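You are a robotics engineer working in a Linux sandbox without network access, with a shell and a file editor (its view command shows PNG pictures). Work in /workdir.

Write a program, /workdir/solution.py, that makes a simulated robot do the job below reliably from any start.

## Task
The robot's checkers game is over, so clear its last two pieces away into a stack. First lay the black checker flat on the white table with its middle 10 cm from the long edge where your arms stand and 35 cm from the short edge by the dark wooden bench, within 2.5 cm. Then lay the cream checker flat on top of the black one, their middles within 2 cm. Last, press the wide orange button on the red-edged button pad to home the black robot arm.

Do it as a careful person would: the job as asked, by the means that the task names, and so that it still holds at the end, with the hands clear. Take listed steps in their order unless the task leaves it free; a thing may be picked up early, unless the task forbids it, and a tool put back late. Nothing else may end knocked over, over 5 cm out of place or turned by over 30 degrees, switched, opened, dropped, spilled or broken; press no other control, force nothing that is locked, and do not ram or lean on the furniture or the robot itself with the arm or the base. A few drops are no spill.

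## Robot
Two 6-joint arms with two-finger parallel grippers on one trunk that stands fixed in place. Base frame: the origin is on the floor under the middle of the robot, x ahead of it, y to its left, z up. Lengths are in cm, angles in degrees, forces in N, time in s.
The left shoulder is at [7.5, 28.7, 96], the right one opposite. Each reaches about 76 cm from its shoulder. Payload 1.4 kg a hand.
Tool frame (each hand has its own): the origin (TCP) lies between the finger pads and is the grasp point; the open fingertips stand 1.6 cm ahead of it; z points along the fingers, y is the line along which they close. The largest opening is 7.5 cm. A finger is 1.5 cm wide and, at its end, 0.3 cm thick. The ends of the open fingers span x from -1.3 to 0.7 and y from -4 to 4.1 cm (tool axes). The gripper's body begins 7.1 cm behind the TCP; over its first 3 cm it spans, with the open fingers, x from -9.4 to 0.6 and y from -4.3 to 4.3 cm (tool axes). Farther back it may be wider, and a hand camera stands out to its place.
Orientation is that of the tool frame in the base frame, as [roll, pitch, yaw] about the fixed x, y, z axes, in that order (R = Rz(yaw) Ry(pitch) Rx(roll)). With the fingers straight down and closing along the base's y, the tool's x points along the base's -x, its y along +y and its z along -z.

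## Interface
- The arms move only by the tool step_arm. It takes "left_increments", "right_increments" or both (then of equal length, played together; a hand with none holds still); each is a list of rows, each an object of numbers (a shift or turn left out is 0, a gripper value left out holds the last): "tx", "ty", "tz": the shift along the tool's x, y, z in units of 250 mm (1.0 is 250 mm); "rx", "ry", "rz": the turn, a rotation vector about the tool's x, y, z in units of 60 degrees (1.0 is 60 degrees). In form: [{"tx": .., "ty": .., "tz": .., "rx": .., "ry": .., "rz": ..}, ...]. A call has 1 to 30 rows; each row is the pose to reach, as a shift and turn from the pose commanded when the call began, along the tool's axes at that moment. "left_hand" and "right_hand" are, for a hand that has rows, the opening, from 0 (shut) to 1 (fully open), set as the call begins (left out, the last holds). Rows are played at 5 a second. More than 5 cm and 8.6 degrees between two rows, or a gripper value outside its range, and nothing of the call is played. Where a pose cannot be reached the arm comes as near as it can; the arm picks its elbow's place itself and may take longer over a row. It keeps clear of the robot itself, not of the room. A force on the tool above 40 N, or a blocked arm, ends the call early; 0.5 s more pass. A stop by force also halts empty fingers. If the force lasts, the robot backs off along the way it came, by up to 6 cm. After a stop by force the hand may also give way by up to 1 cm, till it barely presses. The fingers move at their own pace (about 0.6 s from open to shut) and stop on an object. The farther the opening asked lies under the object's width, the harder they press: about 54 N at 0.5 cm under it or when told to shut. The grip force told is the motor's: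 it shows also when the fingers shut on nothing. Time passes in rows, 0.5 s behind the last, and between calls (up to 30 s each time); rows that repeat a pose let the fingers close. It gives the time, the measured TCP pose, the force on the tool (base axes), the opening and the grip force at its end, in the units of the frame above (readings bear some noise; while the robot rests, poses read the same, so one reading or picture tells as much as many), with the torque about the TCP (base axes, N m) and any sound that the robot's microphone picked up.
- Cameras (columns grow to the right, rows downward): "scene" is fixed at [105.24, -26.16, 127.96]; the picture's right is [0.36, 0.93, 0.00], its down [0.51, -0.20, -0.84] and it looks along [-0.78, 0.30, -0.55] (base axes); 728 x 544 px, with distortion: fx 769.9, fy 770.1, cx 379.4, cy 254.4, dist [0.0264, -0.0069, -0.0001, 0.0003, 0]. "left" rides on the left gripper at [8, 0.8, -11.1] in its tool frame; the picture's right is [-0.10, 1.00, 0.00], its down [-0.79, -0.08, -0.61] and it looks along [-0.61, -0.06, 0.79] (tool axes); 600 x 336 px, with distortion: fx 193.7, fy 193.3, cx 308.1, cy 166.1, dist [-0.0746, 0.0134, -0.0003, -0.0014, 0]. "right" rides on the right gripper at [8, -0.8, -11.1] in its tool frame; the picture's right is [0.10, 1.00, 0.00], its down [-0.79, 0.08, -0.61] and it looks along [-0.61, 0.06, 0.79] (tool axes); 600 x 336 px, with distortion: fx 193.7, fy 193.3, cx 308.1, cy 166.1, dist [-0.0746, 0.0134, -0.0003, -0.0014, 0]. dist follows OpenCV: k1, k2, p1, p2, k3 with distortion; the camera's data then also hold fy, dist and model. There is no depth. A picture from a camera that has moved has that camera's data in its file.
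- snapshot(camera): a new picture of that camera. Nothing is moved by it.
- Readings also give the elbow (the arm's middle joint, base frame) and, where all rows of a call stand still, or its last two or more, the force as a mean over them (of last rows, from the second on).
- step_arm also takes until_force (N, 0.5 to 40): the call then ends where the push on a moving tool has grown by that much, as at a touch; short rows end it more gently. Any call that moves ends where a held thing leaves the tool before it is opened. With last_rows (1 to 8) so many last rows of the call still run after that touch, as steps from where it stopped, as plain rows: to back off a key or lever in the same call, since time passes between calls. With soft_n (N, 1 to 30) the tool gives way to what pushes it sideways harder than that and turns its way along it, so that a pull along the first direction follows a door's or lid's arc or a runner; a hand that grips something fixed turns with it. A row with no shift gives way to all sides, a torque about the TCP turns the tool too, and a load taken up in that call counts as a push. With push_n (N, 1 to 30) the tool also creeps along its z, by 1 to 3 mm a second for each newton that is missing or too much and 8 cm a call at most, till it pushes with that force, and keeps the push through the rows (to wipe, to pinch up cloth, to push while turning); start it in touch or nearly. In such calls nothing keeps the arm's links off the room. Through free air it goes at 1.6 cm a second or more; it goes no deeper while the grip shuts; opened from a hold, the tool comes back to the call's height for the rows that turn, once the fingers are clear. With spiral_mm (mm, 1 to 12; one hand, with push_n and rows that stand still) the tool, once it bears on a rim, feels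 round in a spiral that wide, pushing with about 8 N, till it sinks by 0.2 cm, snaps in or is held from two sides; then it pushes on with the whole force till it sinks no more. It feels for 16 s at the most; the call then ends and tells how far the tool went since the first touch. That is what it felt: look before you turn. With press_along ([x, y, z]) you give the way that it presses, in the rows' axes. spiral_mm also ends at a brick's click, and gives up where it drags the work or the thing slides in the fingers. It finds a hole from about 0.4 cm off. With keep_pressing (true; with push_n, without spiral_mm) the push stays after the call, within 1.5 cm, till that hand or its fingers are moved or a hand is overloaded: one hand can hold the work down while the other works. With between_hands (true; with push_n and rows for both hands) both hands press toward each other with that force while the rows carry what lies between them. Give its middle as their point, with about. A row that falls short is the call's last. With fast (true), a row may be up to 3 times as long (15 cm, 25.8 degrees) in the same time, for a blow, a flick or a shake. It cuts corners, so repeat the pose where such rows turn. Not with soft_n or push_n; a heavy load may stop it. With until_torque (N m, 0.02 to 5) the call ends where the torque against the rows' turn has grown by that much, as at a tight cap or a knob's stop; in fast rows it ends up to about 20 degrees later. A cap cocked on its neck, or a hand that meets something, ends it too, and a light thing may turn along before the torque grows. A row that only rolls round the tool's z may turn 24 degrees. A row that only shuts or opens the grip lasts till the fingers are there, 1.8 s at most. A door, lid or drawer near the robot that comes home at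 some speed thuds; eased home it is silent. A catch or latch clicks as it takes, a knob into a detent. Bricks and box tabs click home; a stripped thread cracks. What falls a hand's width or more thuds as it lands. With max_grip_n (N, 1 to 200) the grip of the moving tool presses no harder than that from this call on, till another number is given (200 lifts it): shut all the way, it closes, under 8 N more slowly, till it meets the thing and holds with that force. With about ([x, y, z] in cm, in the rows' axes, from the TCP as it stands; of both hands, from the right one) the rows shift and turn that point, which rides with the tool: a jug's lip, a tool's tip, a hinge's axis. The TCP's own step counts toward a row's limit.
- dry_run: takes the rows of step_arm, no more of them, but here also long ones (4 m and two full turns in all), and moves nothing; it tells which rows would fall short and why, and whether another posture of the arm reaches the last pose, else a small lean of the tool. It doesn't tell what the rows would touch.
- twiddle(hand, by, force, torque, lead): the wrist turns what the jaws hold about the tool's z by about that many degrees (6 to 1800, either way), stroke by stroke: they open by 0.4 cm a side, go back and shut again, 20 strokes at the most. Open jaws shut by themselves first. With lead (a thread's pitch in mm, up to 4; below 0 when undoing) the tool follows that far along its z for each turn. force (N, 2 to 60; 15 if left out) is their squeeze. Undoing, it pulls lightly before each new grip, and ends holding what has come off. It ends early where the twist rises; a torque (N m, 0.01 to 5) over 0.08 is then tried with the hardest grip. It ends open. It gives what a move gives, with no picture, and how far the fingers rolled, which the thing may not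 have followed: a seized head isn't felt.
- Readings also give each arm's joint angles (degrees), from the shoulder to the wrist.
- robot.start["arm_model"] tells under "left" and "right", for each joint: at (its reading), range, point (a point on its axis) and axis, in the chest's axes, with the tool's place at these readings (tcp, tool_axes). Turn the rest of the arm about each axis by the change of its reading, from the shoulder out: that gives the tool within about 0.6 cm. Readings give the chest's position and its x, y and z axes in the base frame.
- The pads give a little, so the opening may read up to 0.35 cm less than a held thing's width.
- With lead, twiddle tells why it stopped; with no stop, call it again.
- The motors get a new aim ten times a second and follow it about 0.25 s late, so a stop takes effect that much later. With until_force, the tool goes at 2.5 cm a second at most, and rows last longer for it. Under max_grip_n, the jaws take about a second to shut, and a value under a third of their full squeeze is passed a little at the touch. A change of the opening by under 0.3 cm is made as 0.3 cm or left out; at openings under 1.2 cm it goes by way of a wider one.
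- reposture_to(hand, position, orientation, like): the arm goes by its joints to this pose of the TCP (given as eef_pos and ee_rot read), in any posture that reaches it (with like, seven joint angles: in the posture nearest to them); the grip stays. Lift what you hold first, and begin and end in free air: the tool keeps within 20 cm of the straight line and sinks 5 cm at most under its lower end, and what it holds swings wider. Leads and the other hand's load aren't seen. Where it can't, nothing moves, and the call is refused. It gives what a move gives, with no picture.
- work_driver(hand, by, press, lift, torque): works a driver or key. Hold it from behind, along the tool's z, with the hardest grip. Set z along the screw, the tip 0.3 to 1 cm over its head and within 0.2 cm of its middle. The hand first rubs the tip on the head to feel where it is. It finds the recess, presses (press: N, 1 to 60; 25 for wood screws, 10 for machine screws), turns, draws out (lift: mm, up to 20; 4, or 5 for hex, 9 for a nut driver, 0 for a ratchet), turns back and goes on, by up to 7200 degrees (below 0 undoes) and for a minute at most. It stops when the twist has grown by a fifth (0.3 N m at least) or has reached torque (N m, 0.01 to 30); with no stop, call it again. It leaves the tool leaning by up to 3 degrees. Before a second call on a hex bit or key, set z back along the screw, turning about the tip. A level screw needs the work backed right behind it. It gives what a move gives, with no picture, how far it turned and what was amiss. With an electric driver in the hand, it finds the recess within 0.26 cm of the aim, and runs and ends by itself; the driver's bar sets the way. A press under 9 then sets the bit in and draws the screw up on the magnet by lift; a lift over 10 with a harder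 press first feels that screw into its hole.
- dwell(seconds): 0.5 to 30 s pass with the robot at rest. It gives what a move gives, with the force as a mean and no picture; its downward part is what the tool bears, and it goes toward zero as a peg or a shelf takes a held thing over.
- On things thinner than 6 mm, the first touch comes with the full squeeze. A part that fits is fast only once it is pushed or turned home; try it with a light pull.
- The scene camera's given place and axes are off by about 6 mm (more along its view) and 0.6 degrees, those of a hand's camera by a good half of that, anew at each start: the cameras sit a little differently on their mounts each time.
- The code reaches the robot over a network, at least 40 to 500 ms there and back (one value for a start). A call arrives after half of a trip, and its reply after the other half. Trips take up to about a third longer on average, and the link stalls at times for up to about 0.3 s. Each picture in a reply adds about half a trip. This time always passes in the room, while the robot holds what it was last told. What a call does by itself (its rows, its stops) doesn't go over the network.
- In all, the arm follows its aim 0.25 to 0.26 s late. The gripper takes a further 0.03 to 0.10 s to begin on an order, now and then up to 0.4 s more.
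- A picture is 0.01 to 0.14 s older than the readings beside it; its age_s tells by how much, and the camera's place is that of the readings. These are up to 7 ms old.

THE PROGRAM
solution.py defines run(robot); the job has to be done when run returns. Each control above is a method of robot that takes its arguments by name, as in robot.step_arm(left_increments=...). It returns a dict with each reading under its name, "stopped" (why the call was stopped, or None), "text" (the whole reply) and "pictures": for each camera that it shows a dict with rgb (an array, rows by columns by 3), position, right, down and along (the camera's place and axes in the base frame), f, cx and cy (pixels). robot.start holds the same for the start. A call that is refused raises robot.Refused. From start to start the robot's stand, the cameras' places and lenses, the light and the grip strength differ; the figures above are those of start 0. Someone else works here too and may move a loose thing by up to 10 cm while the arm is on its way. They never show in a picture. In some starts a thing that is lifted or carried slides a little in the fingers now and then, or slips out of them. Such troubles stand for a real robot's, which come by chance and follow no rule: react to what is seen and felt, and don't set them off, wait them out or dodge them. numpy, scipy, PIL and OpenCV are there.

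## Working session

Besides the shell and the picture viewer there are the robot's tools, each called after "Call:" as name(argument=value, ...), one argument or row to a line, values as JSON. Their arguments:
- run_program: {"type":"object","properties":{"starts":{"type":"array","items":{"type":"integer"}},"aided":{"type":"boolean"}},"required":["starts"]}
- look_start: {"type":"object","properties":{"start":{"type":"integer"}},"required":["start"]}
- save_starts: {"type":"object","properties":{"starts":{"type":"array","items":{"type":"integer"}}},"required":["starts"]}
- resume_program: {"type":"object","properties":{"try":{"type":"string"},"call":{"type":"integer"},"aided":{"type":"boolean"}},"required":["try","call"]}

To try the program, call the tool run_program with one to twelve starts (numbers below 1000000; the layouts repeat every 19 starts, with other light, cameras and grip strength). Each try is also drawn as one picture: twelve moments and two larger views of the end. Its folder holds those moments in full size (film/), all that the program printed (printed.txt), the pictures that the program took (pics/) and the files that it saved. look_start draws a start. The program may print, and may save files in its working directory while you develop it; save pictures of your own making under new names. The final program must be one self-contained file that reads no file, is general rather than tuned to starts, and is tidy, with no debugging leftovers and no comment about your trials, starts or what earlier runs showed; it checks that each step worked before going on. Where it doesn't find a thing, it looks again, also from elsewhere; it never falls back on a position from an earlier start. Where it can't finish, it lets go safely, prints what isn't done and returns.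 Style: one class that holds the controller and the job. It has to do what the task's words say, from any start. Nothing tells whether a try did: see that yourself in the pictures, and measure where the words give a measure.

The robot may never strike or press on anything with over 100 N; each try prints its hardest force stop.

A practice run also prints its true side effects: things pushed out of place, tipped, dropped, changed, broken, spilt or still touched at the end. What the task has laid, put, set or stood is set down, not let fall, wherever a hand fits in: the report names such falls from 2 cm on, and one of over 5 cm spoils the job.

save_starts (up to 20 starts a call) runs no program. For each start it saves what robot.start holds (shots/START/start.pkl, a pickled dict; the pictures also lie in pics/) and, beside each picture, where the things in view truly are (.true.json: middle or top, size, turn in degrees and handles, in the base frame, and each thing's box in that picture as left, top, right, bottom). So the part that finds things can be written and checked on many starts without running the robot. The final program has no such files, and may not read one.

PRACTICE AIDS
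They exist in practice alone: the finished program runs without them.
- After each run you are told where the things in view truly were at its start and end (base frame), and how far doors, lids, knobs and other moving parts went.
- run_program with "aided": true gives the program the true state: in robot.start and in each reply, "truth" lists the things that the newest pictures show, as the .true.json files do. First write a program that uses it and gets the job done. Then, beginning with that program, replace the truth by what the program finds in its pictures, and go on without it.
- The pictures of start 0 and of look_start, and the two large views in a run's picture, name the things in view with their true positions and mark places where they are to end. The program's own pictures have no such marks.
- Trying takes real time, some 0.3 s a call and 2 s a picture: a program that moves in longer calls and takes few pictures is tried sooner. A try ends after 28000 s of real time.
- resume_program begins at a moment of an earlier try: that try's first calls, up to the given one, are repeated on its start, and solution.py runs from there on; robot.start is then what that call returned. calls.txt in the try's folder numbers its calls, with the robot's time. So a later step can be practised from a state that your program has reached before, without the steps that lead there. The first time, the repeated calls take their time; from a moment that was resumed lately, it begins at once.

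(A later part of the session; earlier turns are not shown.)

```bash
cd /workdir && wc -l work/main.py && cat work/main.py
```

```text
939 work/main.py
"""Stack the black and the cream checker on the table, then press the orange home button.

The chequered board serves as a gauge: every picture is fitted to its squares, which ties the cameras,
the fingertips and all that is seen to one frame. Lengths are in cm, angles in degrees.
"""
from itertools import product
from types import SimpleNamespace

import cv2
import numpy as np
from scipy import ndimage
from scipy.optimize import least_squares
from scipy.spatial.transform import Rotation

UP = np.array([0.0, 0.0, 1.0])
SIDE = {"left": 1, "right": -1}

# The job.
FROM_LONG_EDGE, FROM_SHORT_EDGE = 10.0, 35.0
GOAL_TOLERANCE, STACK_TOLERANCE, COVERING = 1.3, 0.75, 1.5

# Sizes of the things.
SQUARE, BOARD_HALF, BOARD_HEIGHT, RIM_HEIGHT = 2.775, 12.5, 1.8, 0.2
RADIUS, THICKNESS = 1.05, 0.55
BUTTON_HEIGHT = 3.1

# The hand, in the tool frame.
TIP = np.array([0.5, 0.0, 1.55])
TIP_HALF_THICKNESS, TIP_AT_TOUCH = 0.17, 0.1
WRIST = np.array([-4.4, 0.0, -24.05])
WIDE_OPEN, GRASP_OPEN = 7.5, 3.6
STEEPEST_TILT, CARRY_HEIGHT = 48, 3.0

# How far each joint is led ahead of its aim to overcome its friction, in long moves and in fine steps.
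LEAD = np.array([0.15, 0.75, 0, 0.5, 0.3, 0.15, 0.2])
FINE_LEAD = np.array([0.1, 0.7, 0, 0, 0.15, 0, 0])

# Rings on which a checker's outline is probed, in parts of its size.
INSIDE, OUTSIDE = (0.25, 0.52, 0.72, 0.88), (1.06, 1.22, 1.5, 1.9)


# Geometry

def spin(vector):
    return Rotation.from_rotvec(vector, degrees=True).as_matrix()


def turn(angle):
    return spin(angle * UP)


def rotvec(matrix):
    return Rotation.from_matrix(matrix).as_rotvec(degrees=True)


def apart(a, b):
    return np.linalg.norm((a - b)[..., :2], axis=-1)


def grid(reach, step):
    line = np.arange(-round(reach / step), round(reach / step) + 1) * step
    x, y = np.meshgrid(line, line, indexing="ij")
    return np.stack([x, y, 0 * x], -1)


def box(*spans):
    return np.array(list(product(*spans)), float)


def tool(heading, tilt):
    """Tool axes with the fingers leaning from straight down toward heading, closing across it."""
    return turn(heading) @ spin([0, -tilt, 0]) @ np.diag([-1.0, 1, -1])


def kinematics(model, angles):
    """TCP, tool axes and Jacobian of an arm in the chest's axes."""
    rotation, shift, joints = np.eye(3), np.zeros(3), []
    for at, point, axis, angle in zip(model["at"], np.array(model["point"]), np.array(model["axis"]), angles):
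        joints.append((rotation @ point + shift, rotation @ axis))
        step = spin(axis * (angle - at))
        shift, rotation = shift + rotation @ (point - step @ point), rotation @ step
    tcp = rotation @ model["tcp"] + shift
    jacobian = np.array([np.r_[np.radians(np.cross(axis, tcp - point)), axis] for point, axis in joints]).T
    return tcp, rotation @ np.transpose(model["tool_axes"]), jacobian


def board_distance(board, points):
    """How far points lie from the board's middle, measured square to its sides."""
    return np.abs((points - board.centre) @ board.axes)[..., :2].max(-1)


def on_all_sides(board, points):
    """Points given for one side of the board, as they lie on each of its four sides."""
    return np.array([board.centre + points @ (turn(90 * side) @ board.axes).T for side in range(4)])


def floor_under(board, points):
    """Height of the board's field, its rim or the table under points."""
    zones = np.digitize(board_distance(board, points), (4 * SQUARE, BOARD_HALF))
    return board.centre[2] + np.array([0, RIM_HEIGHT, -BOARD_HEIGHT])[zones]


def lying_at(board, points):
    """Middle of a checker that lies flat at each of points."""
    return np.concatenate([points[..., :2], floor_under(board, points)[..., None] + THICKNESS / 2], -1)


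# Pictures

def make_view(picture):
    rgb = np.asarray(picture["rgb"], np.float32)
    u, _, vt = np.linalg.svd(np.column_stack([picture["right"], picture["down"], picture["along"]]))
    free = np.zeros(rgb.shape[:2], np.float32)
    free[2:-2, 2:-2] = 1
    return SimpleNamespace(
        rgb=rgb, grey=rgb.mean(2), free=free, fitted=False, place=np.array(picture["position"], float), axes=u @ vt,
        focal=np.array([picture["f"], picture.get("fy", picture["f"])]),
        middle=np.array([picture["cx"], picture["cy"]]), dist=picture.get("dist", [0] * 5))


def moved(view, rotation=np.eye(3), pivot=0.0, shift=0.0):
    place = pivot + rotation @ (view.place - pivot) + shift
    return SimpleNamespace(**{**vars(view), "place": place, "axes": rotation @ view.axes})


def project(view, points):
    seen = (points - view.place) @ view.axes
    depth = np.maximum(seen[..., 2], 1e-3)
    x, y = np.clip(seen[..., 0] / depth, -3, 3), np.clip(seen[..., 1] / depth, -3, 3)
    k1, k2, p1, p2, k3 = view.dist
    r2 = x * x + y * y
    gain = 1 + r2 * (k1 + r2 * (k2 + r2 * k3))
    column = x * gain + 2 * p1 * x * y + p2 * (r2 + 2 * x * x)
    row = y * gain + p1 * (r2 + 2 * y * y) + 2 * p2 * x * y
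    return np.stack([column, row], -1) * view.focal + view.middle


def sample(image, pixels):
    return cv2.remap(image, pixels.astype(np.float32), None, cv2.INTER_LINEAR)


def in_sight(view, pixels):
    return sample(view.free, pixels) > 0.99


def well_seen(view, points, pixels_per_cm, steepness):
    """Which points the view sees from near enough and from high enough."""
    distance = np.linalg.norm(points - view.place, axis=-1)
    return (distance < view.focal[0] / pixels_per_cm) & (view.place[2] - points[..., 2] > steepness * distance)


def hide(view, points):
    """Mark what the hull of points covers as not to be looked at."""
    cv2.fillConvexPoly(view.free, cv2.convexHull(np.round(project(view, points)).astype(np.int32)), 0)


def hide_fingers(view, tcp, axes, width):
    finger = np.array([[0.5, -0.1, 1.7], [0.5, 0.4, 1.7], [-0.9, -0.1, 1.7], [1, 1.5, -2],
                       [1.6, -0.1, -6], [1.6, 2.4, -6], [-3, -0.1, -6]]) + [0, width / 2, 0]
    palm = np.r_[box((-4, 2), (-5, 5), [-6.3]), box([1], (-5, 5), [-12])]
    for part in (finger, finger * [1, -1, 1], palm):
        hide(view, tcp + part @ axes.T)


def find_fingertip(grey, guess):
    """Pixel of the dark finger's point near guess, or None if it does not stand out clearly."""
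    left, top = np.round(guess).astype(int) - 16
    window = cv2.resize(grey[top:top + 32, left:left + 32], None, fx=8, fy=8, interpolation=cv2.INTER_CUBIC)
    dark, bright = np.percentile(window, 3), np.median(window[:64])
    labels, _ = ndimage.label(window < (dark + bright) / 2)
    rows, columns = np.nonzero(labels == np.bincount(labels[-1], minlength=2)[1:].argmax() + 1)
    if bright < dark + 50 or len(rows) < 200 or rows.min() < 8:
        return None
    point = columns[rows < rows.min() + 24]
    if np.ptp(point) > 56:
        return None
    return np.array([left + (point.mean() + 0.5) / 8, top + rows.min() / 8]) - 0.5


def find_mount(view, tcp, axes, width):
    """How far a hand's camera sits off its given place (tool axes), by where it sees the fingertips."""
    tips = tcp + (TIP + box([0], (-1, 1), [0]) * (width / 2 + TIP_HALF_THICKNESS)) @ axes.T
    seen = [find_fingertip(view.grey, guess) for guess in project(view, tips)]
    if any(pixel is None for pixel in seen):
        return None
    fit = least_squares(lambda x: (project(moved(view, shift=axes @ x), tips) - seen).ravel(), np.zeros(3))
    return fit.x if np.abs(fit.fun).max() < 1.1 and np.linalg.norm(fit.x) < 1.8 else None


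def match_board(view, board, reach):
    """Score and size of the shift of the board, within reach, that best meets the crossings of its squares."""
    cell = SQUARE / 8
    steps = int(reach / cell)
    pixels = project(view, board.centre + grid((26 + steps) * cell, cell) @ board.axes.T)
    image, free = np.log(cv2.blur(sample(view.grey, pixels), (3, 3)) + 25), in_sight(view, pixels)
    a, b, c, d = image[:-4, :-4], image[4:, 4:], image[:-4, 4:], image[4:, :-4]
    free = free[:-4, :-4] & free[4:, 4:] & free[:-4, 4:] & free[4:, :-4]
    crossing = [free * (np.clip(contrast / 0.4, 0, 1) - 0.35)
                for contrast in (np.minimum(a, b) - np.maximum(c, d), np.minimum(c, d) - np.maximum(a, b))]
    size = 2 * steps + 1
    score = sum(crossing[(i + j) % 2][8 * i:8 * i + size, 8 * j:8 * j + size] for i in range(7) for j in range(7))
    score = cv2.blur(score.astype(np.float32), (3, 3))
    i, j = np.unravel_index(score.argmax(), score.shape)
    return score[i, j], board.axes @ [i - steps, j - steps, 0] * cell


def square_edges(board):
    """Points on the sides of the light squares, and the way into the square at each."""
    sides = np.array([[1.0, 0, 0], [-1, 0, 0], [0, 1, 0], [0, -1, 0]])
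    edges = [(np.array([i - 3.5, j - 3.5, 0]) - inward / 2 + along * inward[[1, 0, 2]], inward)
             for i, j, inward, along in product(range(8), range(8), sides, (-0.27, 0, 0.27)) if (i + j) % 2 == 0]
    points, inwards = map(np.array, zip(*edges))
    return board.centre + SQUARE * points @ board.axes.T, inwards @ board.axes.T


def squares_go_on(view, board):
    """Whether squares show where the rim should be, as they do if the view is off by a square."""
    points = on_all_sides(board, box([4.3 * SQUARE], (np.arange(8) - 3.5) * SQUARE, [RIM_HEIGHT / 2]))
    pixels = project(view, points)
    grey, free = np.log(sample(view.grey, pixels) + 20), in_sight(view, pixels) & well_seen(view, points, 4, 0.2)
    zigzag = np.diff(grey) * (-1) ** np.arange(7) * free[:, 1:] * free[:, :-1]
    return np.abs(np.median(zigzag, axis=1)).max() > 0.2


def align(view, board):
    """The view posed so that the squares' sides fall on the edges in its picture, or None if they don't."""
    points, inwards = square_edges(board)
    grey = cv2.GaussianBlur(view.grey, (0, 0), 0.6)
    across = np.linspace(-1, 1, 25)
    for span, least_pixels in ((1.0, 9), (0.8, 7), (0.6, 0), (0.45, 0), (0.4, 0)):
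        pixels = project(view, points)
        along = project(view, points + 0.1 * np.cross(inwards, UP)) - pixels
        along /= np.linalg.norm(along, axis=1, keepdims=True) + 1e-9
        normal = along[:, ::-1] * [1, -1]
        scale = 10 * np.sum((project(view, points + 0.1 * inwards) - pixels) * normal, 1)
        normal, scale = normal * np.sign(scale)[:, None], np.abs(scale)
        half = np.maximum(scale * span, 2.0)[:, None]
        lines = pixels[:, None] + (half * across)[..., None] * normal[:, None]
        profile = sum(sample(grey, lines + side * along[:, None]) for side in (-1, 0, 1)) / 3
        slope = np.gradient(profile, axis=1) * 12 / half
        peak, steepest = slope.argmax(1), slope.max(1)
        weight = np.maximum(slope - 0.6 * steepest[:, None], 0) * (np.abs(np.arange(25) - peak[:, None]) * half < 24)
        edges = pixels + normal * average(across * half, weight)
        usable = in_sight(view, lines).all(1) & (profile.min(1) < 230)
        usable &= scale * SQUARE > max(4.5, min(least_pixels, np.median(scale * SQUARE)))
        good = usable & (peak > 1) & (peak < 23) & (steepest > 4)
        good &= profile[:, -4:].mean(1) > profile[:, :4].mean(1) + 8
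        if good.sum() < 30:
            return None

        def misfit(x):
            seen = project(moved(view, spin(x[:3]), board.centre, x[3:]), points[good])
            return np.r_[np.sum((seen - edges[good]) * normal[good], 1), 0.3 * x]

        fit = least_squares(misfit, np.zeros(6), loss="cauchy", f_scale=1.5 * span ** 2)
        view = moved(view, spin(fit.x[:3]), board.centre, fit.x[3:])
    hits = np.sum(np.abs(fit.fun[:-6]) < 0.6)
    misses = usable.sum() - hits
    view.fitted, view.quality = True, hits - misses
    return view if hits > max(60, 3 * misses) and not squares_go_on(view, board) else None


def register(view, board, pivot, angles, reach):
    """Poses of the view near its own that fit the board."""
    guesses = []
    for vector in product(angles, repeat=3):
        guess = moved(view, spin(vector), pivot)
        score, shift = match_board(guess, board, reach)
        guesses.append((score, moved(guess, shift=-shift)))
    guesses.sort(key=lambda entry: -entry[0])
    return [fit for fit in (align(guess, board) for _, guess in [(0, view)] + guesses[:4]) if fit]


def find_board(view, near, heights, reach):
    """The board within reach of near, as this view places it, or None."""
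    guesses = []
    for height, heading in product(heights, range(-90, 90, 2)):
        guess = SimpleNamespace(centre=np.r_[near[:2], height], axes=turn(heading))
        score, shift = match_board(view, guess, reach)
        guess.centre += shift
        guesses.append((score, guess))
    guesses.sort(key=lambda entry: -entry[0])
    fits = [(fit, guess) for fit, guess in ((align(view, guess), guess) for _, guess in guesses[:10]) if fit]
    if not fits:
        return None
    fit, guess = max(fits, key=lambda entry: entry[0].quality)
    twist = view.axes @ fit.axes.T
    return SimpleNamespace(centre=view.place + twist @ (guess.centre - fit.place),
                           axes=turn(rotvec(twist)[2]) @ guess.axes)


def find_edge(view, start, heading):
    """The table's edge that is met on going from start toward heading: a point on it and its normal, or None."""
    outward, along = np.meshgrid(np.arange(0, 60, 0.15), np.arange(-20, 20, 0.5), indexing="ij")
    strongest, edge = 45, None
    for angle in np.arange(-12, 12.1, 0.5):
        normal, tangent, _ = turn(heading + angle).T
        pixels = project(view, start + outward[..., None] * normal + along[..., None] * tangent)
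        grey, free = sample(view.grey, pixels), in_sight(view, pixels)
        step = ((grey[:-4] - grey[4:]) * free[:-4] * free[4:]).mean(1)
        if step.max() > strongest:
            strongest, edge = step.max(), (start + outward[step.argmax() + 2, 0] * normal, normal)
    return edge


def find_button(view, near, reach):
    """Middle of the wide orange button on the level of near, or None."""
    spots = near + grid(reach, 0.1)
    pixels = project(view, spots)
    red, green, blue = np.moveaxis(sample(view.rgb, pixels), -1, 0)
    hue = (green - blue) / np.maximum(red - blue, 1)
    orange = (red - blue > np.maximum(0.3 * red, 35)) & (hue > 0.2) & (hue < 0.65) & in_sight(view, pixels)
    orange = ndimage.binary_opening(ndimage.binary_closing(orange, np.ones((7, 7))), np.ones((5, 5)))
    found = []
    for contour in cv2.findContours(orange.astype(np.uint8), cv2.RETR_EXTERNAL, cv2.CHAIN_APPROX_NONE)[0]:
        (column, row), sides, _ = cv2.minAreaRect(contour)
        if 14 < min(sides) < 33 and 48 < max(sides) < 66 and cv2.contourArea(contour) > 0.7 * np.prod(sides):
            found.append(spots[round(row), round(column)])
    return min(found, key=lambda spot: apart(spot, near), default=None)


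def average(values, weights, least=1e-6):
    return (values * weights).sum(1, keepdims=True) / np.maximum(weights.sum(1, keepdims=True), least)


def outlines(view, middles, count):
    """Rings of count points in and around the outline that a checker at each of middles shows to the view."""
< truncated lines 330-645 >
...   """Measure the black checker's place off the table's edges; tells whether the view showed both."""
        start = self.board.centre + [0, BOARD_HALF + 7, -BOARD_HEIGHT]
        long_edge, short_edge = find_edge(view, start, 180), find_edge(view, start, 90)
        if not long_edge or not short_edge or abs(long_edge[1] @ short_edge[1]) > 0.06:
            return False
        normals = [long_edge[1], short_edge[1], UP]
        levels = [long_edge[0] @ normals[0] - FROM_LONG_EDGE, short_edge[0] @ normals[1] - FROM_SHORT_EDGE,
                  start[2] + THICKNESS / 2]
        self.goal = np.linalg.solve(normals, levels)
        return True

    def survey(self):
        """Find the board and the goal."""
        self.park("right")
        self.look("scene")
        for sideways in (0, -14, 14):
            if self.board is None:
                self.travel("left", [(self.base("left") + [34, sideways - 14, -2], tool(0, 20))])
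                self.look("left")
        if self.board is None:
            raise RuntimeError("the board is not to be seen")
        if not self.find_goal(self.prepare("left")) and not any(map(self.find_goal, self.overviews("left"))):
            raise RuntimeError("the table's edges are not to be seen")

    def spot(self, view, colour, reach):
        """Where the view shows a checker within reach of its last place, or None. A covered one does not count."""
        near, black = self.places.get(colour, self.board.centre), self.places.get("black")
        place = find_checker(view, self.board, colour, near, reach)
        if place is None and colour == "black" and "cream" in self.places:
            place = find_on_rim(view, self.board, near, reach, self.places["cream"])
        at_black = place is not None and black is not None and apart(place, black) < COVERING
        if colour == "black":
            return None if at_black and self.on_black() else place
        if at_black or self.on_black():
            on_top = find_checker(view, self.board, colour, black, 2, black[2] + THICKNESS)
            if on_top is not None and apart(on_top, black) < COVERING:
                return on_top
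        return place

    def take_stock(self, hand, skip=0):
        """Find both checkers afresh. Under the cream one, the black one only has to peep out at its last place."""
        sightings, peeps = {"cream": [], "black": []}, False
        for count, view in enumerate(self.views(hand, self.places.get("black", self.board.centre), skip)):
            peeps = peeps or self.on_black() and shows_black(view, self.places["black"])
            for colour, seen in sightings.items():
                place = self.spot(view, colour, 2) if colour in self.places else None
                if place is None and not seen and view.fitted and not (colour == "black" and peeps and self.on_black()):
                    place = self.spot(view, colour, 18 if count < 3 else 32)
                if place is not None:
                    seen.append(place)
                    self.places[colour] = np.r_[np.mean(seen, 0)[:2], place[2]]
            if count > 0 and sightings["cream"] and (sightings["black"] or peeps and self.on_black()):
                return
        if not (sightings["cream"] and self.on_black()):
            raise RuntimeError("a checker is not to be seen")

    def on_black(self):
        return len(self.places) == 2 and apart(self.places["cream"], self.places["black"]) < COVERING

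    # Handling the checkers

    def intrusion(self, colour, aim, axes):
        """How deep the fingers, the camera or its line of sight would cut the board or the other checker."""
        finger = np.array([[0, 0, 0], [0, 0.5, 0], [-1.2, 0.5, 0], [0.3, 0.9, -1.5], [-1.7, 0.9, -1.5]])
        finger = finger + [0, GRASP_OPEN / 2, 0]
        camera_and_sight = [[9.2, -2.5, -11.3], [9.2, 2.5, -11.3], [0.7, 0, -1.3], [1.4, 0, -2.4]]
        hand = np.r_[finger, finger * [1, -1, 1], camera_and_sight]
        points = aim + hand @ axes.T + grid(0.4, 0.4).reshape(-1, 1, 3)
        other = self.places["cream" if colour == "black" else "black"]
        ground = np.where(apart(points, other) < RADIUS, other[2] + THICKNESS / 2, floor_under(self.board, points))
        return np.maximum((ground - points[..., 2]).max(1), RIM_HEIGHT).mean()

    def plan_grasp(self, hand, colour, target):
        """Heading, tilt and fingertip place for taking a checker so that it can be laid flat at target."""
        place, grasps = self.places[colour], []
        for swing, least in product(range(-90, 91, 15), (15, 26, 36)):
            heading = self.bearing(hand, place) + swing
            tilt = max(self.tilt_for(hand, place, heading, least), self.tilt_for(hand, target))
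            if tilt <= STEEPEST_TILT:
                ahead = np.interp(tilt, [12, 43], [-0.25, 0.19])
                aim = place + turn(heading) @ [ahead, 0, TIP_AT_TOUCH - THICKNESS / 2]
                cost = self.intrusion(colour, aim, tool(heading, tilt)) + (abs(swing) + least) / 1000
                grasps.append((cost, heading, tilt, aim))
        return min(grasps, key=lambda grasp: grasp[0])[1:] if grasps else None

    def still_there(self, hand, colour, within):
        """Look whether a checker lies where it was thought, and note where it is."""
        view, before = self.look(hand), self.places[colour]
        place = self.spot(view, colour, 2)
        if place is None:
            return False
        self.places[colour] = place
        return np.linalg.norm(place - before) < within

    def holds(self, hand):
        return 1.6 < self.width(hand) < 2.5

    def pick(self, hand, colour, target, deeper):
        """Take a checker by its sides and lift it a little; tells whether the hand has it."""
        grasp = self.plan_grasp(hand, colour, target)
        if grasp is None:
            return False
        heading, tilt, aim = grasp
        axes, offset = tool(heading, tilt), aim - self.places[colour] - deeper * UP
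        hover = np.r_[aim[:2], self.board.centre[2] + 6] - turn(heading) @ [2, 0, 0]
        if not (self.travel(hand, [(hover, axes)], opening=GRASP_OPEN) and self.still_there(hand, colour, 1)):
            return False
        aim = self.places[colour] + offset
        above = [(aim + 3.5 * UP, axes), (aim + 1.4 * UP, axes)]
        if not (self.travel(hand, above, 1.2) and (self.still_there(hand, colour, 0.7) or deeper)):
            return False
        aim = self.places[colour] + offset
        for again in (False, True):
            if again:
                self.nudge(hand, self.tip(hand) + UP)
            self.lower(hand, aim)
            self.look(hand)
            if np.all(np.abs((self.tip(hand) - aim) @ turn(heading)) < [0.3, 0.55, 0.7 if again else 0.38]):
                break
        else:
            return False
        self.rest(hand, 8, opening=0, max_grip_n=20)
        if self.holds(hand):
            grip = (self.tip(hand) - self.places[colour]) @ turn(heading) * [1, 0, 1]
            self.held = SimpleNamespace(hand=hand, colour=colour, tilt=tilt, grip=grip)
        for extra in (0, 0.6, 1.2):
            if self.check_hold(hand) and self.tip(hand)[2] < self.board.centre[2] + CARRY_HEIGHT - 0.8:
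                self.travel(hand, [(np.r_[aim[:2], self.board.centre[2] + CARRY_HEIGHT + extra], axes)], 0.8)
        return self.check_hold(hand)

    def check_hold(self, hand):
        """Whether the hand still has its checker; if not, that is to be looked for below the fingers."""
        if self.held and not self.holds(hand):
            self.places[self.held.colour], self.held = lying_at(self.board, self.tip(hand)), None
        return self.held is not None

    def carry(self, hand, target):
        """Take the held checker over target, low above the board; tells whether the hand still has it."""
        heading = self.bearing(hand, target)
        place = np.r_[(target + turn(heading) @ self.held.grip)[:2], self.board.centre[2] + CARRY_HEIGHT]
        arrived = self.travel(hand, [(place, tool(heading, self.held.tilt))], 1.2)
        if self.check_hold(hand) and not arrived:
            raise RuntimeError("the way is blocked: " + str(self.now["stopped"]))
        return self.held is not None

    def set_down(self, hand, target):
        """Lower the held checker onto target and let go of it there."""
        heading = self.bearing(hand, target)
        aim = target + turn(heading) @ self.held.grip
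        self.travel(hand, [(aim + 1.4 * UP, tool(heading, self.held.tilt))], 1.2)
        if self.check_hold(hand):
            self.lower(hand, aim)
        if self.check_hold(hand):
            self.places[self.held.colour], self.held = target, None
            self.rest(hand, 3, opening=GRASP_OPEN)

    def aside(self):
        """A free spot near the goal where the cream checker can wait."""
        spots = lying_at(self.board, self.goal + box((-4, 0), (-5, 6), [0]))
        room = np.minimum(apart(spots, self.places["black"]), board_distance(self.board, spots) - BOARD_HALF + 3)
        return spots[room.argmax()]

    def route(self, colour, target):
        """The hand that takes a checker, and how far toward target it can bring it."""
        place = self.places[colour]
        for share, hand in product((1, 0.8, 0.6, 0.4), SIDE):
            stop = target if share == 1 else lying_at(self.board, place + share * (target - place))
            on_rim = abs(board_distance(self.board, stop) - BOARD_HALF) < 3
            crowded = min(apart(stop, lying) for lying in self.places.values()) < 3.5
            if (share == 1 or not on_rim and not crowded) and self.plan_grasp(hand, colour, stop):
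                return hand, stop
        raise RuntimeError(f"the {colour} checker is out of reach")

    def bring(self, colour, target, deeper):
        """One try at laying a checker at target; gives the hand that made it."""
        hand, stop = self.route(colour, target)
        if not self.eyes[hand].fitted:
            self.prepare(hand)
        self.park(self.other(hand))
        if self.pick(hand, colour, stop, deeper) and self.carry(hand, stop):
            if apart(stop, self.places["black"]) > 1 or colour == "black":
                self.look(hand)
            elif self.still_there(hand, "black", 1):
                stop = self.places["black"] + THICKNESS * UP
            else:
                stop = self.aside()
                self.carry(hand, stop)
            if self.held:
                self.set_down(hand, stop)
        if self.width(hand) < GRASP_OPEN - 0.3:
            self.rest(hand, 3, opening=GRASP_OPEN)
        self.withdraw(hand)
        return hand

    def stack(self):
        """Look and make the next move till the black checker lies at the goal with the cream one on it."""
        hand, tries = "left", {"black": 0, "cream": 0}
        while True:
            self.take_stock(hand, max(max(tries.values()) - 1, 0))
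            black, cream = self.places["black"], self.places["cream"]
            self.done = int(apart(black, self.goal) < GOAL_TOLERANCE)
            if self.done and apart(cream, black) < STACK_TOLERANCE:
                self.done = 2
                return
            if self.done:
                colour, target = "cream", black + THICKNESS * UP
            elif self.on_black() or apart(cream, self.goal) < 3.5:
                colour, target = "cream", self.aside()
            else:
                colour, target = "black", self.goal
            if tries[colour] == 8:
                raise RuntimeError(f"the {colour} checker could not be laid")
            hand = self.bring(colour, target, (0, 0, 0.12, -0.15, 0.24)[tries[colour] % 5])
            tries[colour] += 1

    # Pressing the button

    def find_home(self, hand):
        near = self.board.centre + [-6, -BOARD_HALF - 6, BUTTON_HEIGHT - BOARD_HEIGHT - 0.25]
        for view in self.views(hand, near):
            button = find_button(view, near, 35)
            if button is not None:
                return button
        raise RuntimeError("the home button is not to be seen")

    def press(self, hand, button):
        """One try at pressing the button with the shut fingers; tells whether it clicked."""
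        heading, tilt = self.bearing(hand, button), self.tilt_for(hand, button, least=24)
        if tilt > STEEPEST_TILT:
            raise RuntimeError("the home button is out of reach")
        for height, stride in ((6, 2.5), (2, 1.2)):
            if not self.travel(hand, [(button + height * UP, tool(heading, tilt))], stride, opening=0):
                return False
            before, button = button, find_button(self.look(hand), button, 6)
            if button is None or apart(button, before) > 1.5:
                return False
        top = button + turn(heading) @ [-0.2, 0, 0.25 + TIP_AT_TOUCH]
        for depth in (-0.7, -0.2, 0.2, 0.5, 0.8, 1.1, 1.4):
            pressing = self.nudge(hand, top - depth * UP)
            if "click" in str(self.now.get("heard")):
                self.nudge(hand, top - (depth + 0.5) * UP)
                return True
            if not pressing:
                break
        return False

    def press_home(self, hand):
        if not self.eyes[hand].fitted:
            self.prepare(hand)
        self.park(self.other(hand))
        for _ in range(4):
            clicked = self.press(hand, self.find_home(hand))
            self.withdraw(hand)
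            if clicked:
                self.park(hand)
                return
        raise RuntimeError("the home button did not click")

    # The job

    def stands(self):
        """Whether a fresh look shows the stack at the goal."""
        self.take_stock("left")
        black, cream = self.places["black"], self.places["cream"]
        return apart(black, self.goal) < GOAL_TOLERANCE + 0.5 and apart(cream, black) < STACK_TOLERANCE + 0.2

    def let_go(self):
        """Lay down what is held right where it is, and take the hands away."""
        if self.held:
            hand = self.held.hand
            self.set_down(hand, lying_at(self.board, self.tip(hand)))
        for hand in SIDE:
            if self.board and self.tip(hand)[2] < self.board.centre[2] + 4:
                self.withdraw(hand)
            self.park(hand)

    def run(self):
        try:
            self.survey()
            for _ in range(3):
                self.stack()
                self.press_home("right")
                if self.stands():
                    self.done = 3
                    break
                self.done = 0
        except (RuntimeError, self.robot.Refused) as trouble:
            print("Stopped:", trouble)
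        try:
            self.let_go()
        except self.robot.Refused as trouble:
            print("The hands could not be taken away:", trouble)
        print("Not done: " + "; ".join(self.to_do[self.done:]) if self.done < 3 else "The job is done.")


def run(robot):
    CheckerStacker(robot).run()
```

```bash
cd /workdir && cat work/mk.sh work/devtail.py work/job_drop.py work/brief.sh; ls runs | tail -20
```

```text
cd /workdir; cat work/main.py work/devtail.py $1 > solution.py; python -c "import ast;ast.parse(open('solution.py').read())"


# ---- development harness ----
import pickle, traceback, sys
np.set_printoptions(precision=2, suppress=True, linewidth=220)
OUT = open('out.txt', 'w')
def say(*a): print(*a, file=OUT, flush=True)
class Proxy:
    def __init__(s, robot):
        s.r = robot; s.start = robot.start; s.Refused = robot.Refused; s.log = [('start', robot.start)]; s.truth = None; s.n = 0
    def tag(s):
        f = sys._getframe(2); names = []
        while f: names.append(f.f_code.co_name); f = f.f_back
        return '<'.join([n for n in names if n in vars(CheckerStacker) and n not in ('play', 'picture', 'run', 'look')][:3])
    def step_arm(s, **k):
        r = s.r.step_arm(**k); s.n += 1; s.log.append((s.tag(), r))
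        if r['stopped']: say('STOP', r['stopped'])
        if r.get('heard'): say('HEARD', r['heard'])
        return r
    def snapshot(s, **k):
        r = s.r.snapshot(**k); s.n += 1; r['tag'] = s.tag(); s.log.append(('snap', r)); s.truth = r.get('truth'); return r
class Dev(CheckerStacker):
    tb = np.zeros(3)
    def rel(s, p): return p - s.board.centre
    def true(s):
        t = s.robot.truth or []
        b = [x for x in t if x['name'] == 'checkers board']
        if b: s.tb = np.r_[b[0]['centre'][:2], 75.8] + turn(b[0]['yaw']) @ [6.3, 0, 0]
        return ' '.join(f"{np.array(x['centre']) - s.tb}t{x['tilt']}" for x in t if x['name'] == 'checker')
    def look(s, c):
        old = s.board
        v = super().look(c); e = s.eyes[c]
        s.robot.log[-1][1]['posed'] = (v.place, v.axes, s.board and (s.board.centre.copy(), s.board.axes), v.free.astype(bool)); s.robot.log[-1][1]['fitted'] = v.fitted
        say(f'  [{s.robot.n}] look', c, getattr(v, 'quality', '-'), e.shift, rotvec(e.twist), s.true(), ('BOARD', s.board.centre, rotvec(s.board.axes)[2]) if s.board is not old else '')
        return v
    def prepare(s, h):
        v = super().prepare(h); say('MOUNT', h, s.eyes[h].mount); return v
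    def survey(s):
        super().survey(); say('GOAL', s.rel(s.goal))
    def take_stock(s, h, k=0):
        super().take_stock(h, k); say('STOCK', {k: s.rel(p) for k, p in s.places.items()})
    def still_there(s, h, c, w):
        r = super().still_there(h, c, w); say('  there', r, s.rel(s.places[c])); return r
    def plan_grasp(s, h, c, t):
        r = super().plan_grasp(h, c, t); s.plan = r; return r
    def pick(s, h, c, t, d):
        p = s.plan_grasp(h, c, t); say('PICK', h, c, round(p[0] - s.bearing(h, s.places[c])), p[1], d)
        r = super().pick(h, c, t, d); say('PICKED' if r else 'MISSED', s.width(h), s.held and s.held.grip, s.rel(s.tip(h))); return r
    def nudge(s, h, t, boost=1.):
        r = super().nudge(h, t, boost); say('   nudge', s.rel(t)[2].round(2), (s.tip(h) - t) @ turn(s.bearing(h, t)), s.now[h + '_force'][2]); return r
    def rest(s, h, rows=1, **k):
        r = super().rest(h, rows, **k); say('   rest', s.rel(s.tip(h)), s.width(h), s.now[h + '_gripper_force']); return r
    def carry(s, h, t):
        r = super().carry(h, t); say('CARRIED' if r else 'SLIPPED', s.width(h), s.rel(s.tip(h))); return r
    def press(s, h, b):
        r = super().press(h, b); say('PRESSED' if r else 'NOCLICK', s.rel(b)); return r
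def run(robot):
    p = Proxy(robot)
    try: JOB(p)
    finally: pickle.dump(p.log, open('log.pkl', 'wb'))
def JOB(p): Dev(p).run()
class Drop(Dev):
    drops = None
    def carry(s, h, t):
        if s.drops is None:
            s.drops = {'black': 0, 'cream': 0}; s.rng = np.random.default_rng(int(s.robot.start['pictures']['scene']['rgb'].sum()))
        c = s.held.colour
        if s.drops[c] < 1:
            s.drops[c] += 1
            a = s.tip(h); want = s.rng.uniform(10.8, 14.0)
            pts = [a + f * (t - a) for f in np.linspace(0, 1, 100)]
            q = min(pts, key=lambda p: abs(board_distance(s.board, p) - want))
            super().carry(h, lying_at(s.board, q))
            if s.held:
                s.rest(h, 3, opening=2.6); s.rest(h, 5, opening=0)
                say('DROP', c, s.rel(q)[:2], s.true())
            return s.check_hold(h)
        return super().carry(h, t)
def JOB(p): Drop(p).run()
for r in "$@"; do echo "== $r"; grep -E "^(SCATTER|STOCK|PICK |MISSED|SLIPPED|ERR|BLIND|NOCLICK|STOP|DROP|GOAL)|there False" $r/out.txt | sed -e "s/array//g; s/[(){}']//g; s/  */ /g; s/black/B/g; s/cream/C/g; s/\[ /[/g; s/ ,/,/g" | cut -c1-90 | paste -sd'|' ; done
010_start30
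011_start101
011_start102
011_start103
011_start104
011_start105
011_start106
011_start107
011_start108
012_start103
012_start104
012_start105
012_start106
012_start109
013_start110
013_start111
013_start112
013_start113
013_start114
013_start115
```

```bash
cd /workdir && sed -n 328,650p work/main.py
```

```text
    angles = np.arange(count) * 2 * np.pi / count
    ring = np.column_stack([np.cos(angles), np.sin(angles), 0 * angles])
    far_side = np.tanh(3 * (middles - view.place) @ ring.T / apart(middles, view.place)[:, None])
    outline = RADIUS * ring + far_side[..., None] * UP * (THICKNESS / 2 - 0.05)
    rings = np.reshape(INSIDE + OUTSIDE, (-1, 1, 1)) * outline[:, None]
    return middles[:, None] + rings.reshape(len(middles), -1, 3)


def backdrop(view, board, points):
    """Which points the view sees before a light square or the table, and which before a dark square."""
    rays, eye = (points - view.place) @ board.axes, (view.place - board.centre) @ board.axes
    face, foot = (eye[:2] + rays[..., :2] * (level - eye[2]) / rays[..., 2:] for level in (0, -BOARD_HEIGHT))
    cells = face / SQUARE
    square = (np.abs(cells).max(-1) < 4) & (np.abs(cells - np.round(cells)).min(-1) > 0.04)
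    dark = np.floor(cells).sum(-1) % 2 == 1
    table = np.minimum(np.abs(face).max(-1), np.abs(foot).max(-1)) > BOARD_HALF + 0.3
    return square & ~dark | table, square & dark


def checker_scores(view, board, colour, middles, count):
    """How well a checker at each of middles explains the picture: its colour fills the outline and ends there."""
    points = outlines(view, middles, count)
    pixels = project(view, points)
    rgb, free = sample(view.rgb, pixels), in_sight(view, pixels)
    light, dark = (kind & free for kind in backdrop(view, board, points))
    grey = rgb.mean(-1)
    ring = np.arange(grey.shape[1]) // count - len(INSIDE)
    white = average(grey, light & (ring > 0)) + 1
    step = np.log((grey[:, ring == 0] + 10) / (grey[:, ring == -1] + 10))
    if colour == "black":
        black = average(np.minimum(grey, average(grey, dark & (ring > 0))), dark & (ring > 0))
        level = (grey - black) / np.maximum(white - black, 25)
        likeness = np.clip(np.where(light, 1 - level, np.minimum(level, 2 * (0.85 - level))) / 0.45, 0, 1)
        telling, contrasting = (light | dark) & (black < 0.85 * white), light
    else:
        lit = light & (ring > 0) & (grey > white - 2)
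        warm, blue = rgb[..., :2].mean(-1), rgb[..., 2]
        balance = (average(blue, lit) + 1) / (average(warm, lit) + 1)
        tint = (warm * balance - blue) / np.maximum(grey, 0.45 * white)
        glare = (grey / (average(grey, lit) + 1) - 1.1) / 0.3
        likeness = np.clip(np.maximum(tint / 0.11, glare), 0, 1) * (np.abs(tint - 0.19) < 0.21) * (grey > 0.36 * white)
        telling, contrasting, step = free, free & ~light, -step / 2
    inside, outside = (average(likeness, telling & part, 0.6 * part.sum()) for part in (ring < 0, ring >= 0))
    sharpness = average(np.clip(step, -0.3, 0.9), contrasting[:, ring == 0] & contrasting[:, ring == -1], count / 2)
    judged = (free.mean(1) > 0.7) & ((light & (ring > 0)).sum(1) > 3)
    return (inside - outside + sharpness)[:, 0] * judged


def find_checker(view, board, colour, near, reach, level=None):
    """Middle of the checker within reach of near, lying on the board, the table or at level; else None."""
    spots = lying_at(board, near + grid(reach, 0.25))
    if level is not None:
        spots[..., 2] = level
    clear = in_sight(view, project(view, spots)) & well_seen(view, spots, 4, 0.2) & (apart(spots, near) <= reach)
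    spots = spots[clear & (np.abs(board_distance(board, spots) - BOARD_HALF - 0.3) > 0.3)]
    if not len(spots):
        return None
    scores = np.concatenate([checker_scores(view, board, colour, part, 16)
                             for part in np.array_split(spots, len(spots) // 3000 + 1)])
    scores -= least_score(board, colour, spots, reach)
    spots = spots[scores.argmax()] + grid(0.4, 0.04).reshape(-1, 3)
    scores = checker_scores(view, board, colour, spots, 40) - least_score(board, colour, spots, reach)
    return spots[scores.argmax()] if scores.max() > 0 else None


def least_score(board, colour, spots, reach):
    """The score that a checker has to reach; less will do where one is expected."""
    on_board, on_table = (0.76, 1.1) if colour == "black" else (0.78, 0.58)
    return np.where(board_distance(board, spots) < BOARD_HALF, on_board, on_table) * (0.78 if reach < 3 else 1)


def find_on_rim(view, board, near, reach, cream):
    """Middle of a black checker on the board's dark rim, told by its rings on that even strip; else None."""
    strip = box(np.arange(11.35, 12.6, 0.1), np.arange(-12, 12, 0.08), [RIM_HEIGHT]).reshape(13, -1, 3)
    best, place = 0.34, None
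    for points in on_all_sides(board, strip):
        pixels, spots = project(view, points), points[6] + THICKNESS / 2 * UP
        grey = np.log(cv2.GaussianBlur(sample(view.grey, pixels), (0, 0), 0.8) + 15)
        rough = np.minimum(np.abs(grey - ndimage.median_filter(grey, (1, 25))) / 0.15, 1).mean(0)
        rough = ndimage.uniform_filter1d(rough, 23)
        clear = ndimage.minimum_filter1d(in_sight(view, pixels).all(0), 41) & (np.abs(strip[0, :, 1]) < 10.6)
        clear &= well_seen(view, spots, 6, 0.35) & (apart(spots, near) <= reach) & (apart(spots, cream) > 2.3)
        scores = clear * (rough - np.maximum(np.roll(rough, 28), np.roll(rough, -28)) / 2)
        if scores.max() > best:
            best, place = scores.max(), spots[scores > 0.8 * scores.max()].mean(0)
    return place


def shows_black(view, place):
    """Whether some of a black checker at place peeps out from under what lies on it."""
    pixels = project(view, outlines(view, place[None], 40)).reshape(-1, 40, 2)
    grey = sample(view.grey, pixels)
    dark = (grey < 0.45 * np.median(grey[-1])) & in_sight(view, pixels)
    return dark[:len(INSIDE)].mean() > 0.05


class CheckerStacker:
    """Controls both arms by sight and does the job."""

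    def __init__(self, robot):
        self.robot, self.now = robot, robot.start
        self.chest = np.array(robot.start["chest position"], float)
        self.models = robot.start["arm_model"]
        self.commands = {hand: self.reading(hand) for hand in SIDE}
        self.eyes = {camera: SimpleNamespace(twist=np.eye(3), shift=np.zeros(3), mount=np.zeros(3), fitted=False)
                     for camera in ("scene", *SIDE)}
        self.board = self.goal = None
        self.places = {}
        self.held = None
        self.to_do = ["lay the black checker", "lay the cream checker on it", "press the home button"]
        self.done = 0

    # Moving

    def reading(self, hand):
        axes = Rotation.from_euler("xyz", self.now[hand + "_ee_rot"], degrees=True).as_matrix()
        return np.array(self.now[hand + "_eef_pos"], float), axes

    def true_pose(self, hand):
        """The TCP's pose as read, corrected by what the hand's camera saw last."""
        (tcp, axes), eye = self.reading(hand), self.eyes[hand]
        return tcp + eye.shift, eye.twist @ axes

    def tip(self, hand):
        tcp, axes = self.true_pose(hand)
        return tcp + axes @ TIP

    def width(self, hand):
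        return self.now[hand + "_grip_width"]

    def play(self, hand, poses, opening=None, **options):
        """Command TCP poses in the terms of the readings; tells whether the call ran to its end."""
        tcp, axes = self.commands[hand]
        steps = [np.r_[axes.T @ (place - tcp) / 25, rotvec(axes.T @ frame) / 60] for place, frame in poses]
        options[hand + "_increments"] = [dict(zip(("tx", "ty", "tz", "rx", "ry", "rz"), step.tolist()))
                                         for step in steps]
        if opening is not None:
            options[hand + "_hand"] = opening / WIDE_OPEN
        self.now = self.robot.step_arm(**options)
        self.commands[hand] = self.reading(hand) if self.now["stopped"] else poses[-1]
        return not self.now["stopped"]

    def solve(self, hand, tcp, axes, angles):
        """Joint angles near the given ones that reach a pose, and the Jacobian there."""
        for _ in range(8):
            place, frame, jacobian = kinematics(self.models[hand], angles)
            error = np.r_[tcp - self.chest - place, rotvec(axes @ frame.T)]
            change = np.linalg.solve(jacobian.T @ jacobian + 1e-4 * np.eye(7), jacobian.T @ error)
            angles = angles + np.clip(change, -10, 10)
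        return angles, jacobian

    def travel(self, hand, waypoints, stride=2.5, **options):
        """Take the fingertips straight through (place, tool axes) waypoints, by stride per row."""
        eye, (tcp, axes) = self.eyes[hand], self.reading(hand)
        angles, _ = self.solve(hand, tcp, axes, np.array(self.now[hand + "_joint angles"]))
        poses, lead = [], np.zeros(7)
        for place, frame in waypoints:
            way, swing = place - frame @ TIP - eye.shift - tcp, rotvec(eye.twist.T @ frame @ axes.T)
            count = int(np.ceil(max(np.linalg.norm(way) / stride, np.linalg.norm(swing) / (2.2 * stride), 1)))
            for _ in range(count):
                tcp, axes, before = tcp + way / count, spin(swing / count) @ axes, angles
                angles, jacobian = self.solve(hand, tcp, axes, angles)
                lead = np.clip(lead + 4 * (angles - before), -LEAD, LEAD)
                poses.append((tcp + jacobian[:3] @ lead, spin(jacobian[3:] @ lead) @ axes))
        poses.append(poses[-1])
        return all(self.play(hand, poses[first:first + 30], **options) for first in range(0, len(poses), 30))

    def nudge(self, hand, target, boost=1.0):
        """A fine step of the fingertips, made with only three joints so that the others stay put."""
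        tcp, axes = self.reading(hand)
        jacobian = kinematics(self.models[hand], self.now[hand + "_joint angles"])[2]
        at_tip = jacobian[:3] + np.radians(np.cross(jacobian[3:].T, axes @ TIP).T)
        way, change, joints = target - self.tip(hand), np.zeros(7), [0, 1, 4]
        change[joints] = np.linalg.solve(at_tip[:, joints], way)
        lead = FINE_LEAD * boost * np.clip(change / 0.15, -1, 1)
        count = int(np.linalg.norm(way) / 0.6) + 1
        steps = [jacobian @ (change * min(row / count, 1) + lead) for row in range(1, count + 2)]
        return self.play(hand, [(tcp + step[:3], spin(step[3:]) @ axes) for step in steps])

    def rest(self, hand, rows=1, **options):
        """Command the pose that the hand is in, so that it presses on nothing."""
        return self.play(hand, [self.reading(hand)] * rows, **options)

    def lower(self, hand, target):
        """Ease the fingertips down onto target, or onto what is in the way."""
        for height, boost in ((0.55, 1), (0.15, 1), (0, 1), (0, 1.2), (0, 1.4)):
            if self.tip(hand)[2] > target[2] + height + 0.1 and not self.nudge(hand, target + height * UP, boost):
                break
        self.rest(hand)

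    def withdraw(self, hand):
        """Rise straight up, then back to where the hand's camera sees what was under the fingers."""
        tip, axes = self.tip(hand), self.true_pose(hand)[1]
        back = turn(self.bearing(hand, tip)) @ [-4, 0, 0]
        self.travel(hand, [(tip + 2.5 * UP, axes), (tip + 8 * UP + back, axes)], 1.5)

    def park(self, hand):
        """Stand the hand on its own side, short of the table and high above it."""
        place = self.base(hand) + [25, 5 * SIDE[hand], -3]
        if np.linalg.norm(self.tip(hand) - place) > 4:
            self.travel(hand, [(place, tool(0, 10))], 3)

    def base(self, hand):
        return self.chest + np.multiply(self.models[hand]["point"][0], [1, 1, 0])

    def bearing(self, hand, place):
        x, y, _ = place - self.base(hand)
        return np.degrees(np.arctan2(y, x))

    def tilt_for(self, hand, place, heading=None, least=15):
        """The least tilt at which the fingertips reach place with the elbow still bent; infinite if none does."""
        place = place - self.eyes[hand].shift
        heading = self.bearing(hand, place) if heading is None else heading
        for tilt in range(least, STEEPEST_TILT + 1):
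            wrist = place + tool(heading, tilt) @ (WRIST - TIP)
            shoulder = self.base(hand) + turn(self.bearing(hand, wrist)) @ [2, 0, 0]
            if np.linalg.norm(wrist - shoulder) < 48 + 0.18 * max(tilt - 36, 0):
                return tilt
        return np.inf

    # Seeing

    def picture(self, camera):
        """A new picture, posed as well as is known, with the robot's own parts masked; and its pivot."""
        view, eye = make_view(self.robot.snapshot(camera=camera)["pictures"][camera]), self.eyes[camera]
        pivot, axes = self.reading(camera) if camera in SIDE else (view.place, np.eye(3))
        view = moved(moved(view, shift=axes @ eye.mount), eye.twist, pivot, eye.shift)
        for hand in [camera] if camera in SIDE else SIDE:
            tcp, axes = self.true_pose(hand)
            hide_fingers(view, tcp, axes, self.width(hand))
            if camera == "scene":
                forearm = np.r_[[tcp + axes @ WRIST], [self.now[hand + "_elbow"]]][:, None] + box(*[(-5, 5)] * 3)
                hide(view, tcp + box((-11, 12), (-7, 7), (-24, -6.5)) @ axes.T)
                hide(view, forearm.reshape(-1, 3))
        return view, pivot + eye.shift

    def look(self, camera):
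        """A new picture that is fitted to the board; the fit also corrects the pose of the camera's hand."""
        (view, pivot), eye = self.picture(camera), self.eyes[camera]
        if self.board is None:
            self.board = find_board(view, self.chest + [60, 0, 0], self.chest[2] - np.array([26, 20, 14]), 40)
            if self.board is None:
                return view
        if camera == "scene" and eye.fitted:
            self.follow_board(view, 0.1)
            view.fitted = True
            return view
        angles, reach = ((-1.5, 0, 1.5), 1.2) if eye.fitted else ((-6, -3, 0, 3, 6), 3.2)
        for fit in sorted(register(view, self.board, pivot, angles, reach), key=lambda fit: -fit.quality):
            twist = fit.axes @ view.axes.T
            shift = fit.place + twist @ (pivot - view.place) - pivot
            if np.linalg.norm(shift) < 1.4 * reach:
                eye.twist, eye.shift, eye.fitted = spin(rotvec(twist @ eye.twist)), eye.shift + shift, True
                return fit
            break
        if eye.fitted and self.follow_board(view, 1.5):
            return align(view, self.board) or view
        return view

    def follow_board(self, view, least):
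        """Take the board's new place if the view shows it shifted by more than least; tells whether it did."""
        board = find_board(view, self.board.centre, [self.board.centre[2]], 12)
        if board is None or abs(board.centre[2] - self.board.centre[2]) > 1:
            return False
        board.centre[2] = self.board.centre[2]
        corners = box((-BOARD_HALF, BOARD_HALF), (-BOARD_HALF, BOARD_HALF), [0]) @ board.axes.T + board.centre
        if np.abs(board_distance(self.board, corners) - BOARD_HALF).max() < least:
            return False
        self.board = board
        return True

    def look_over(self, hand, place):
        """Look down on place with the hand's camera."""
        heading = self.bearing(hand, place)
        stand = np.r_[place[:2], self.board.centre[2] + 9] - turn(heading) @ [4, 0, 0]
        while self.tilt_for(hand, stand) > 35:
            stand -= turn(heading) @ [1, 0, 0]
        self.park(self.other(hand))
        self.travel(hand, [(stand, tool(heading, self.tilt_for(hand, stand)))])
        return self.look(hand)

    def views(self, hand, near, skip=0):
        """Pictures of the ground around near: as the robot stands, then from other places; the first skip come last."""
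        stands = ["scene", hand, (0, 0), (0, 9), (0, -9), (9, 0), "scene", (-6, 0), (8, 18), (8, -14)]
        for stand in stands[skip:] + stands[:skip]:
            yield self.look(stand) if stand in self.eyes else self.look_over(hand, near + [*stand, 0])

    @staticmethod
    def other(hand):
        return "right" if hand == "left" else "left"

    def prepare(self, hand):
        """Find how the hand's camera sits, by its fingertips before the bare table, and fit it to the board."""
        self.park(self.other(hand))
        brightest = 0
        for sideways in (24, 30, 16, 36):
            place = self.board.centre + [-9, sideways * SIDE[hand], 13]
            self.travel(hand, [(place, tool(0, 36))], opening=WIDE_OPEN)
            view, _ = self.picture(hand)
            view.grey = brightest = np.maximum(brightest, view.grey)
            mount = find_mount(view, *self.true_pose(hand), self.width(hand))
            if mount is not None:
                self.eyes[hand].mount += mount
                break
        for view in self.overviews(hand):
            if self.eyes[hand].fitted:
                return view
        raise RuntimeError(f"the {hand} hand's camera does not see the board")

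    def overviews(self, hand):
        for back, sideways, height in ((21, 29, 16), (21, 36, 20), (17, 16, 14), (24, 44, 22)):
            self.travel(hand, [(self.board.centre + [-back, sideways * SIDE[hand], height], tool(0, 20))])
            yield self.look(hand)

    def find_goal(self, view):
        """Measure the black checker's place off the table's edges; tells whether the view showed both."""
        start = self.board.centre + [0, BOARD_HALF + 7, -BOARD_HEIGHT]
        long_edge, short_edge = find_edge(view, start, 180), find_edge(view, start, 90)
        if not long_edge or not short_edge or abs(long_edge[1] @ short_edge[1]) > 0.06:
            return False
        normals = [long_edge[1], short_edge[1], UP]
        levels = [long_edge[0] @ normals[0] - FROM_LONG_EDGE, short_edge[0] @ normals[1] - FROM_SHORT_EDGE,
                  start[2] + THICKNESS / 2]
```

```bash
cd /workdir && bash work/mk.sh work/job_drop.py && wc -l solution.py
```

```text
1018 solution.py
```

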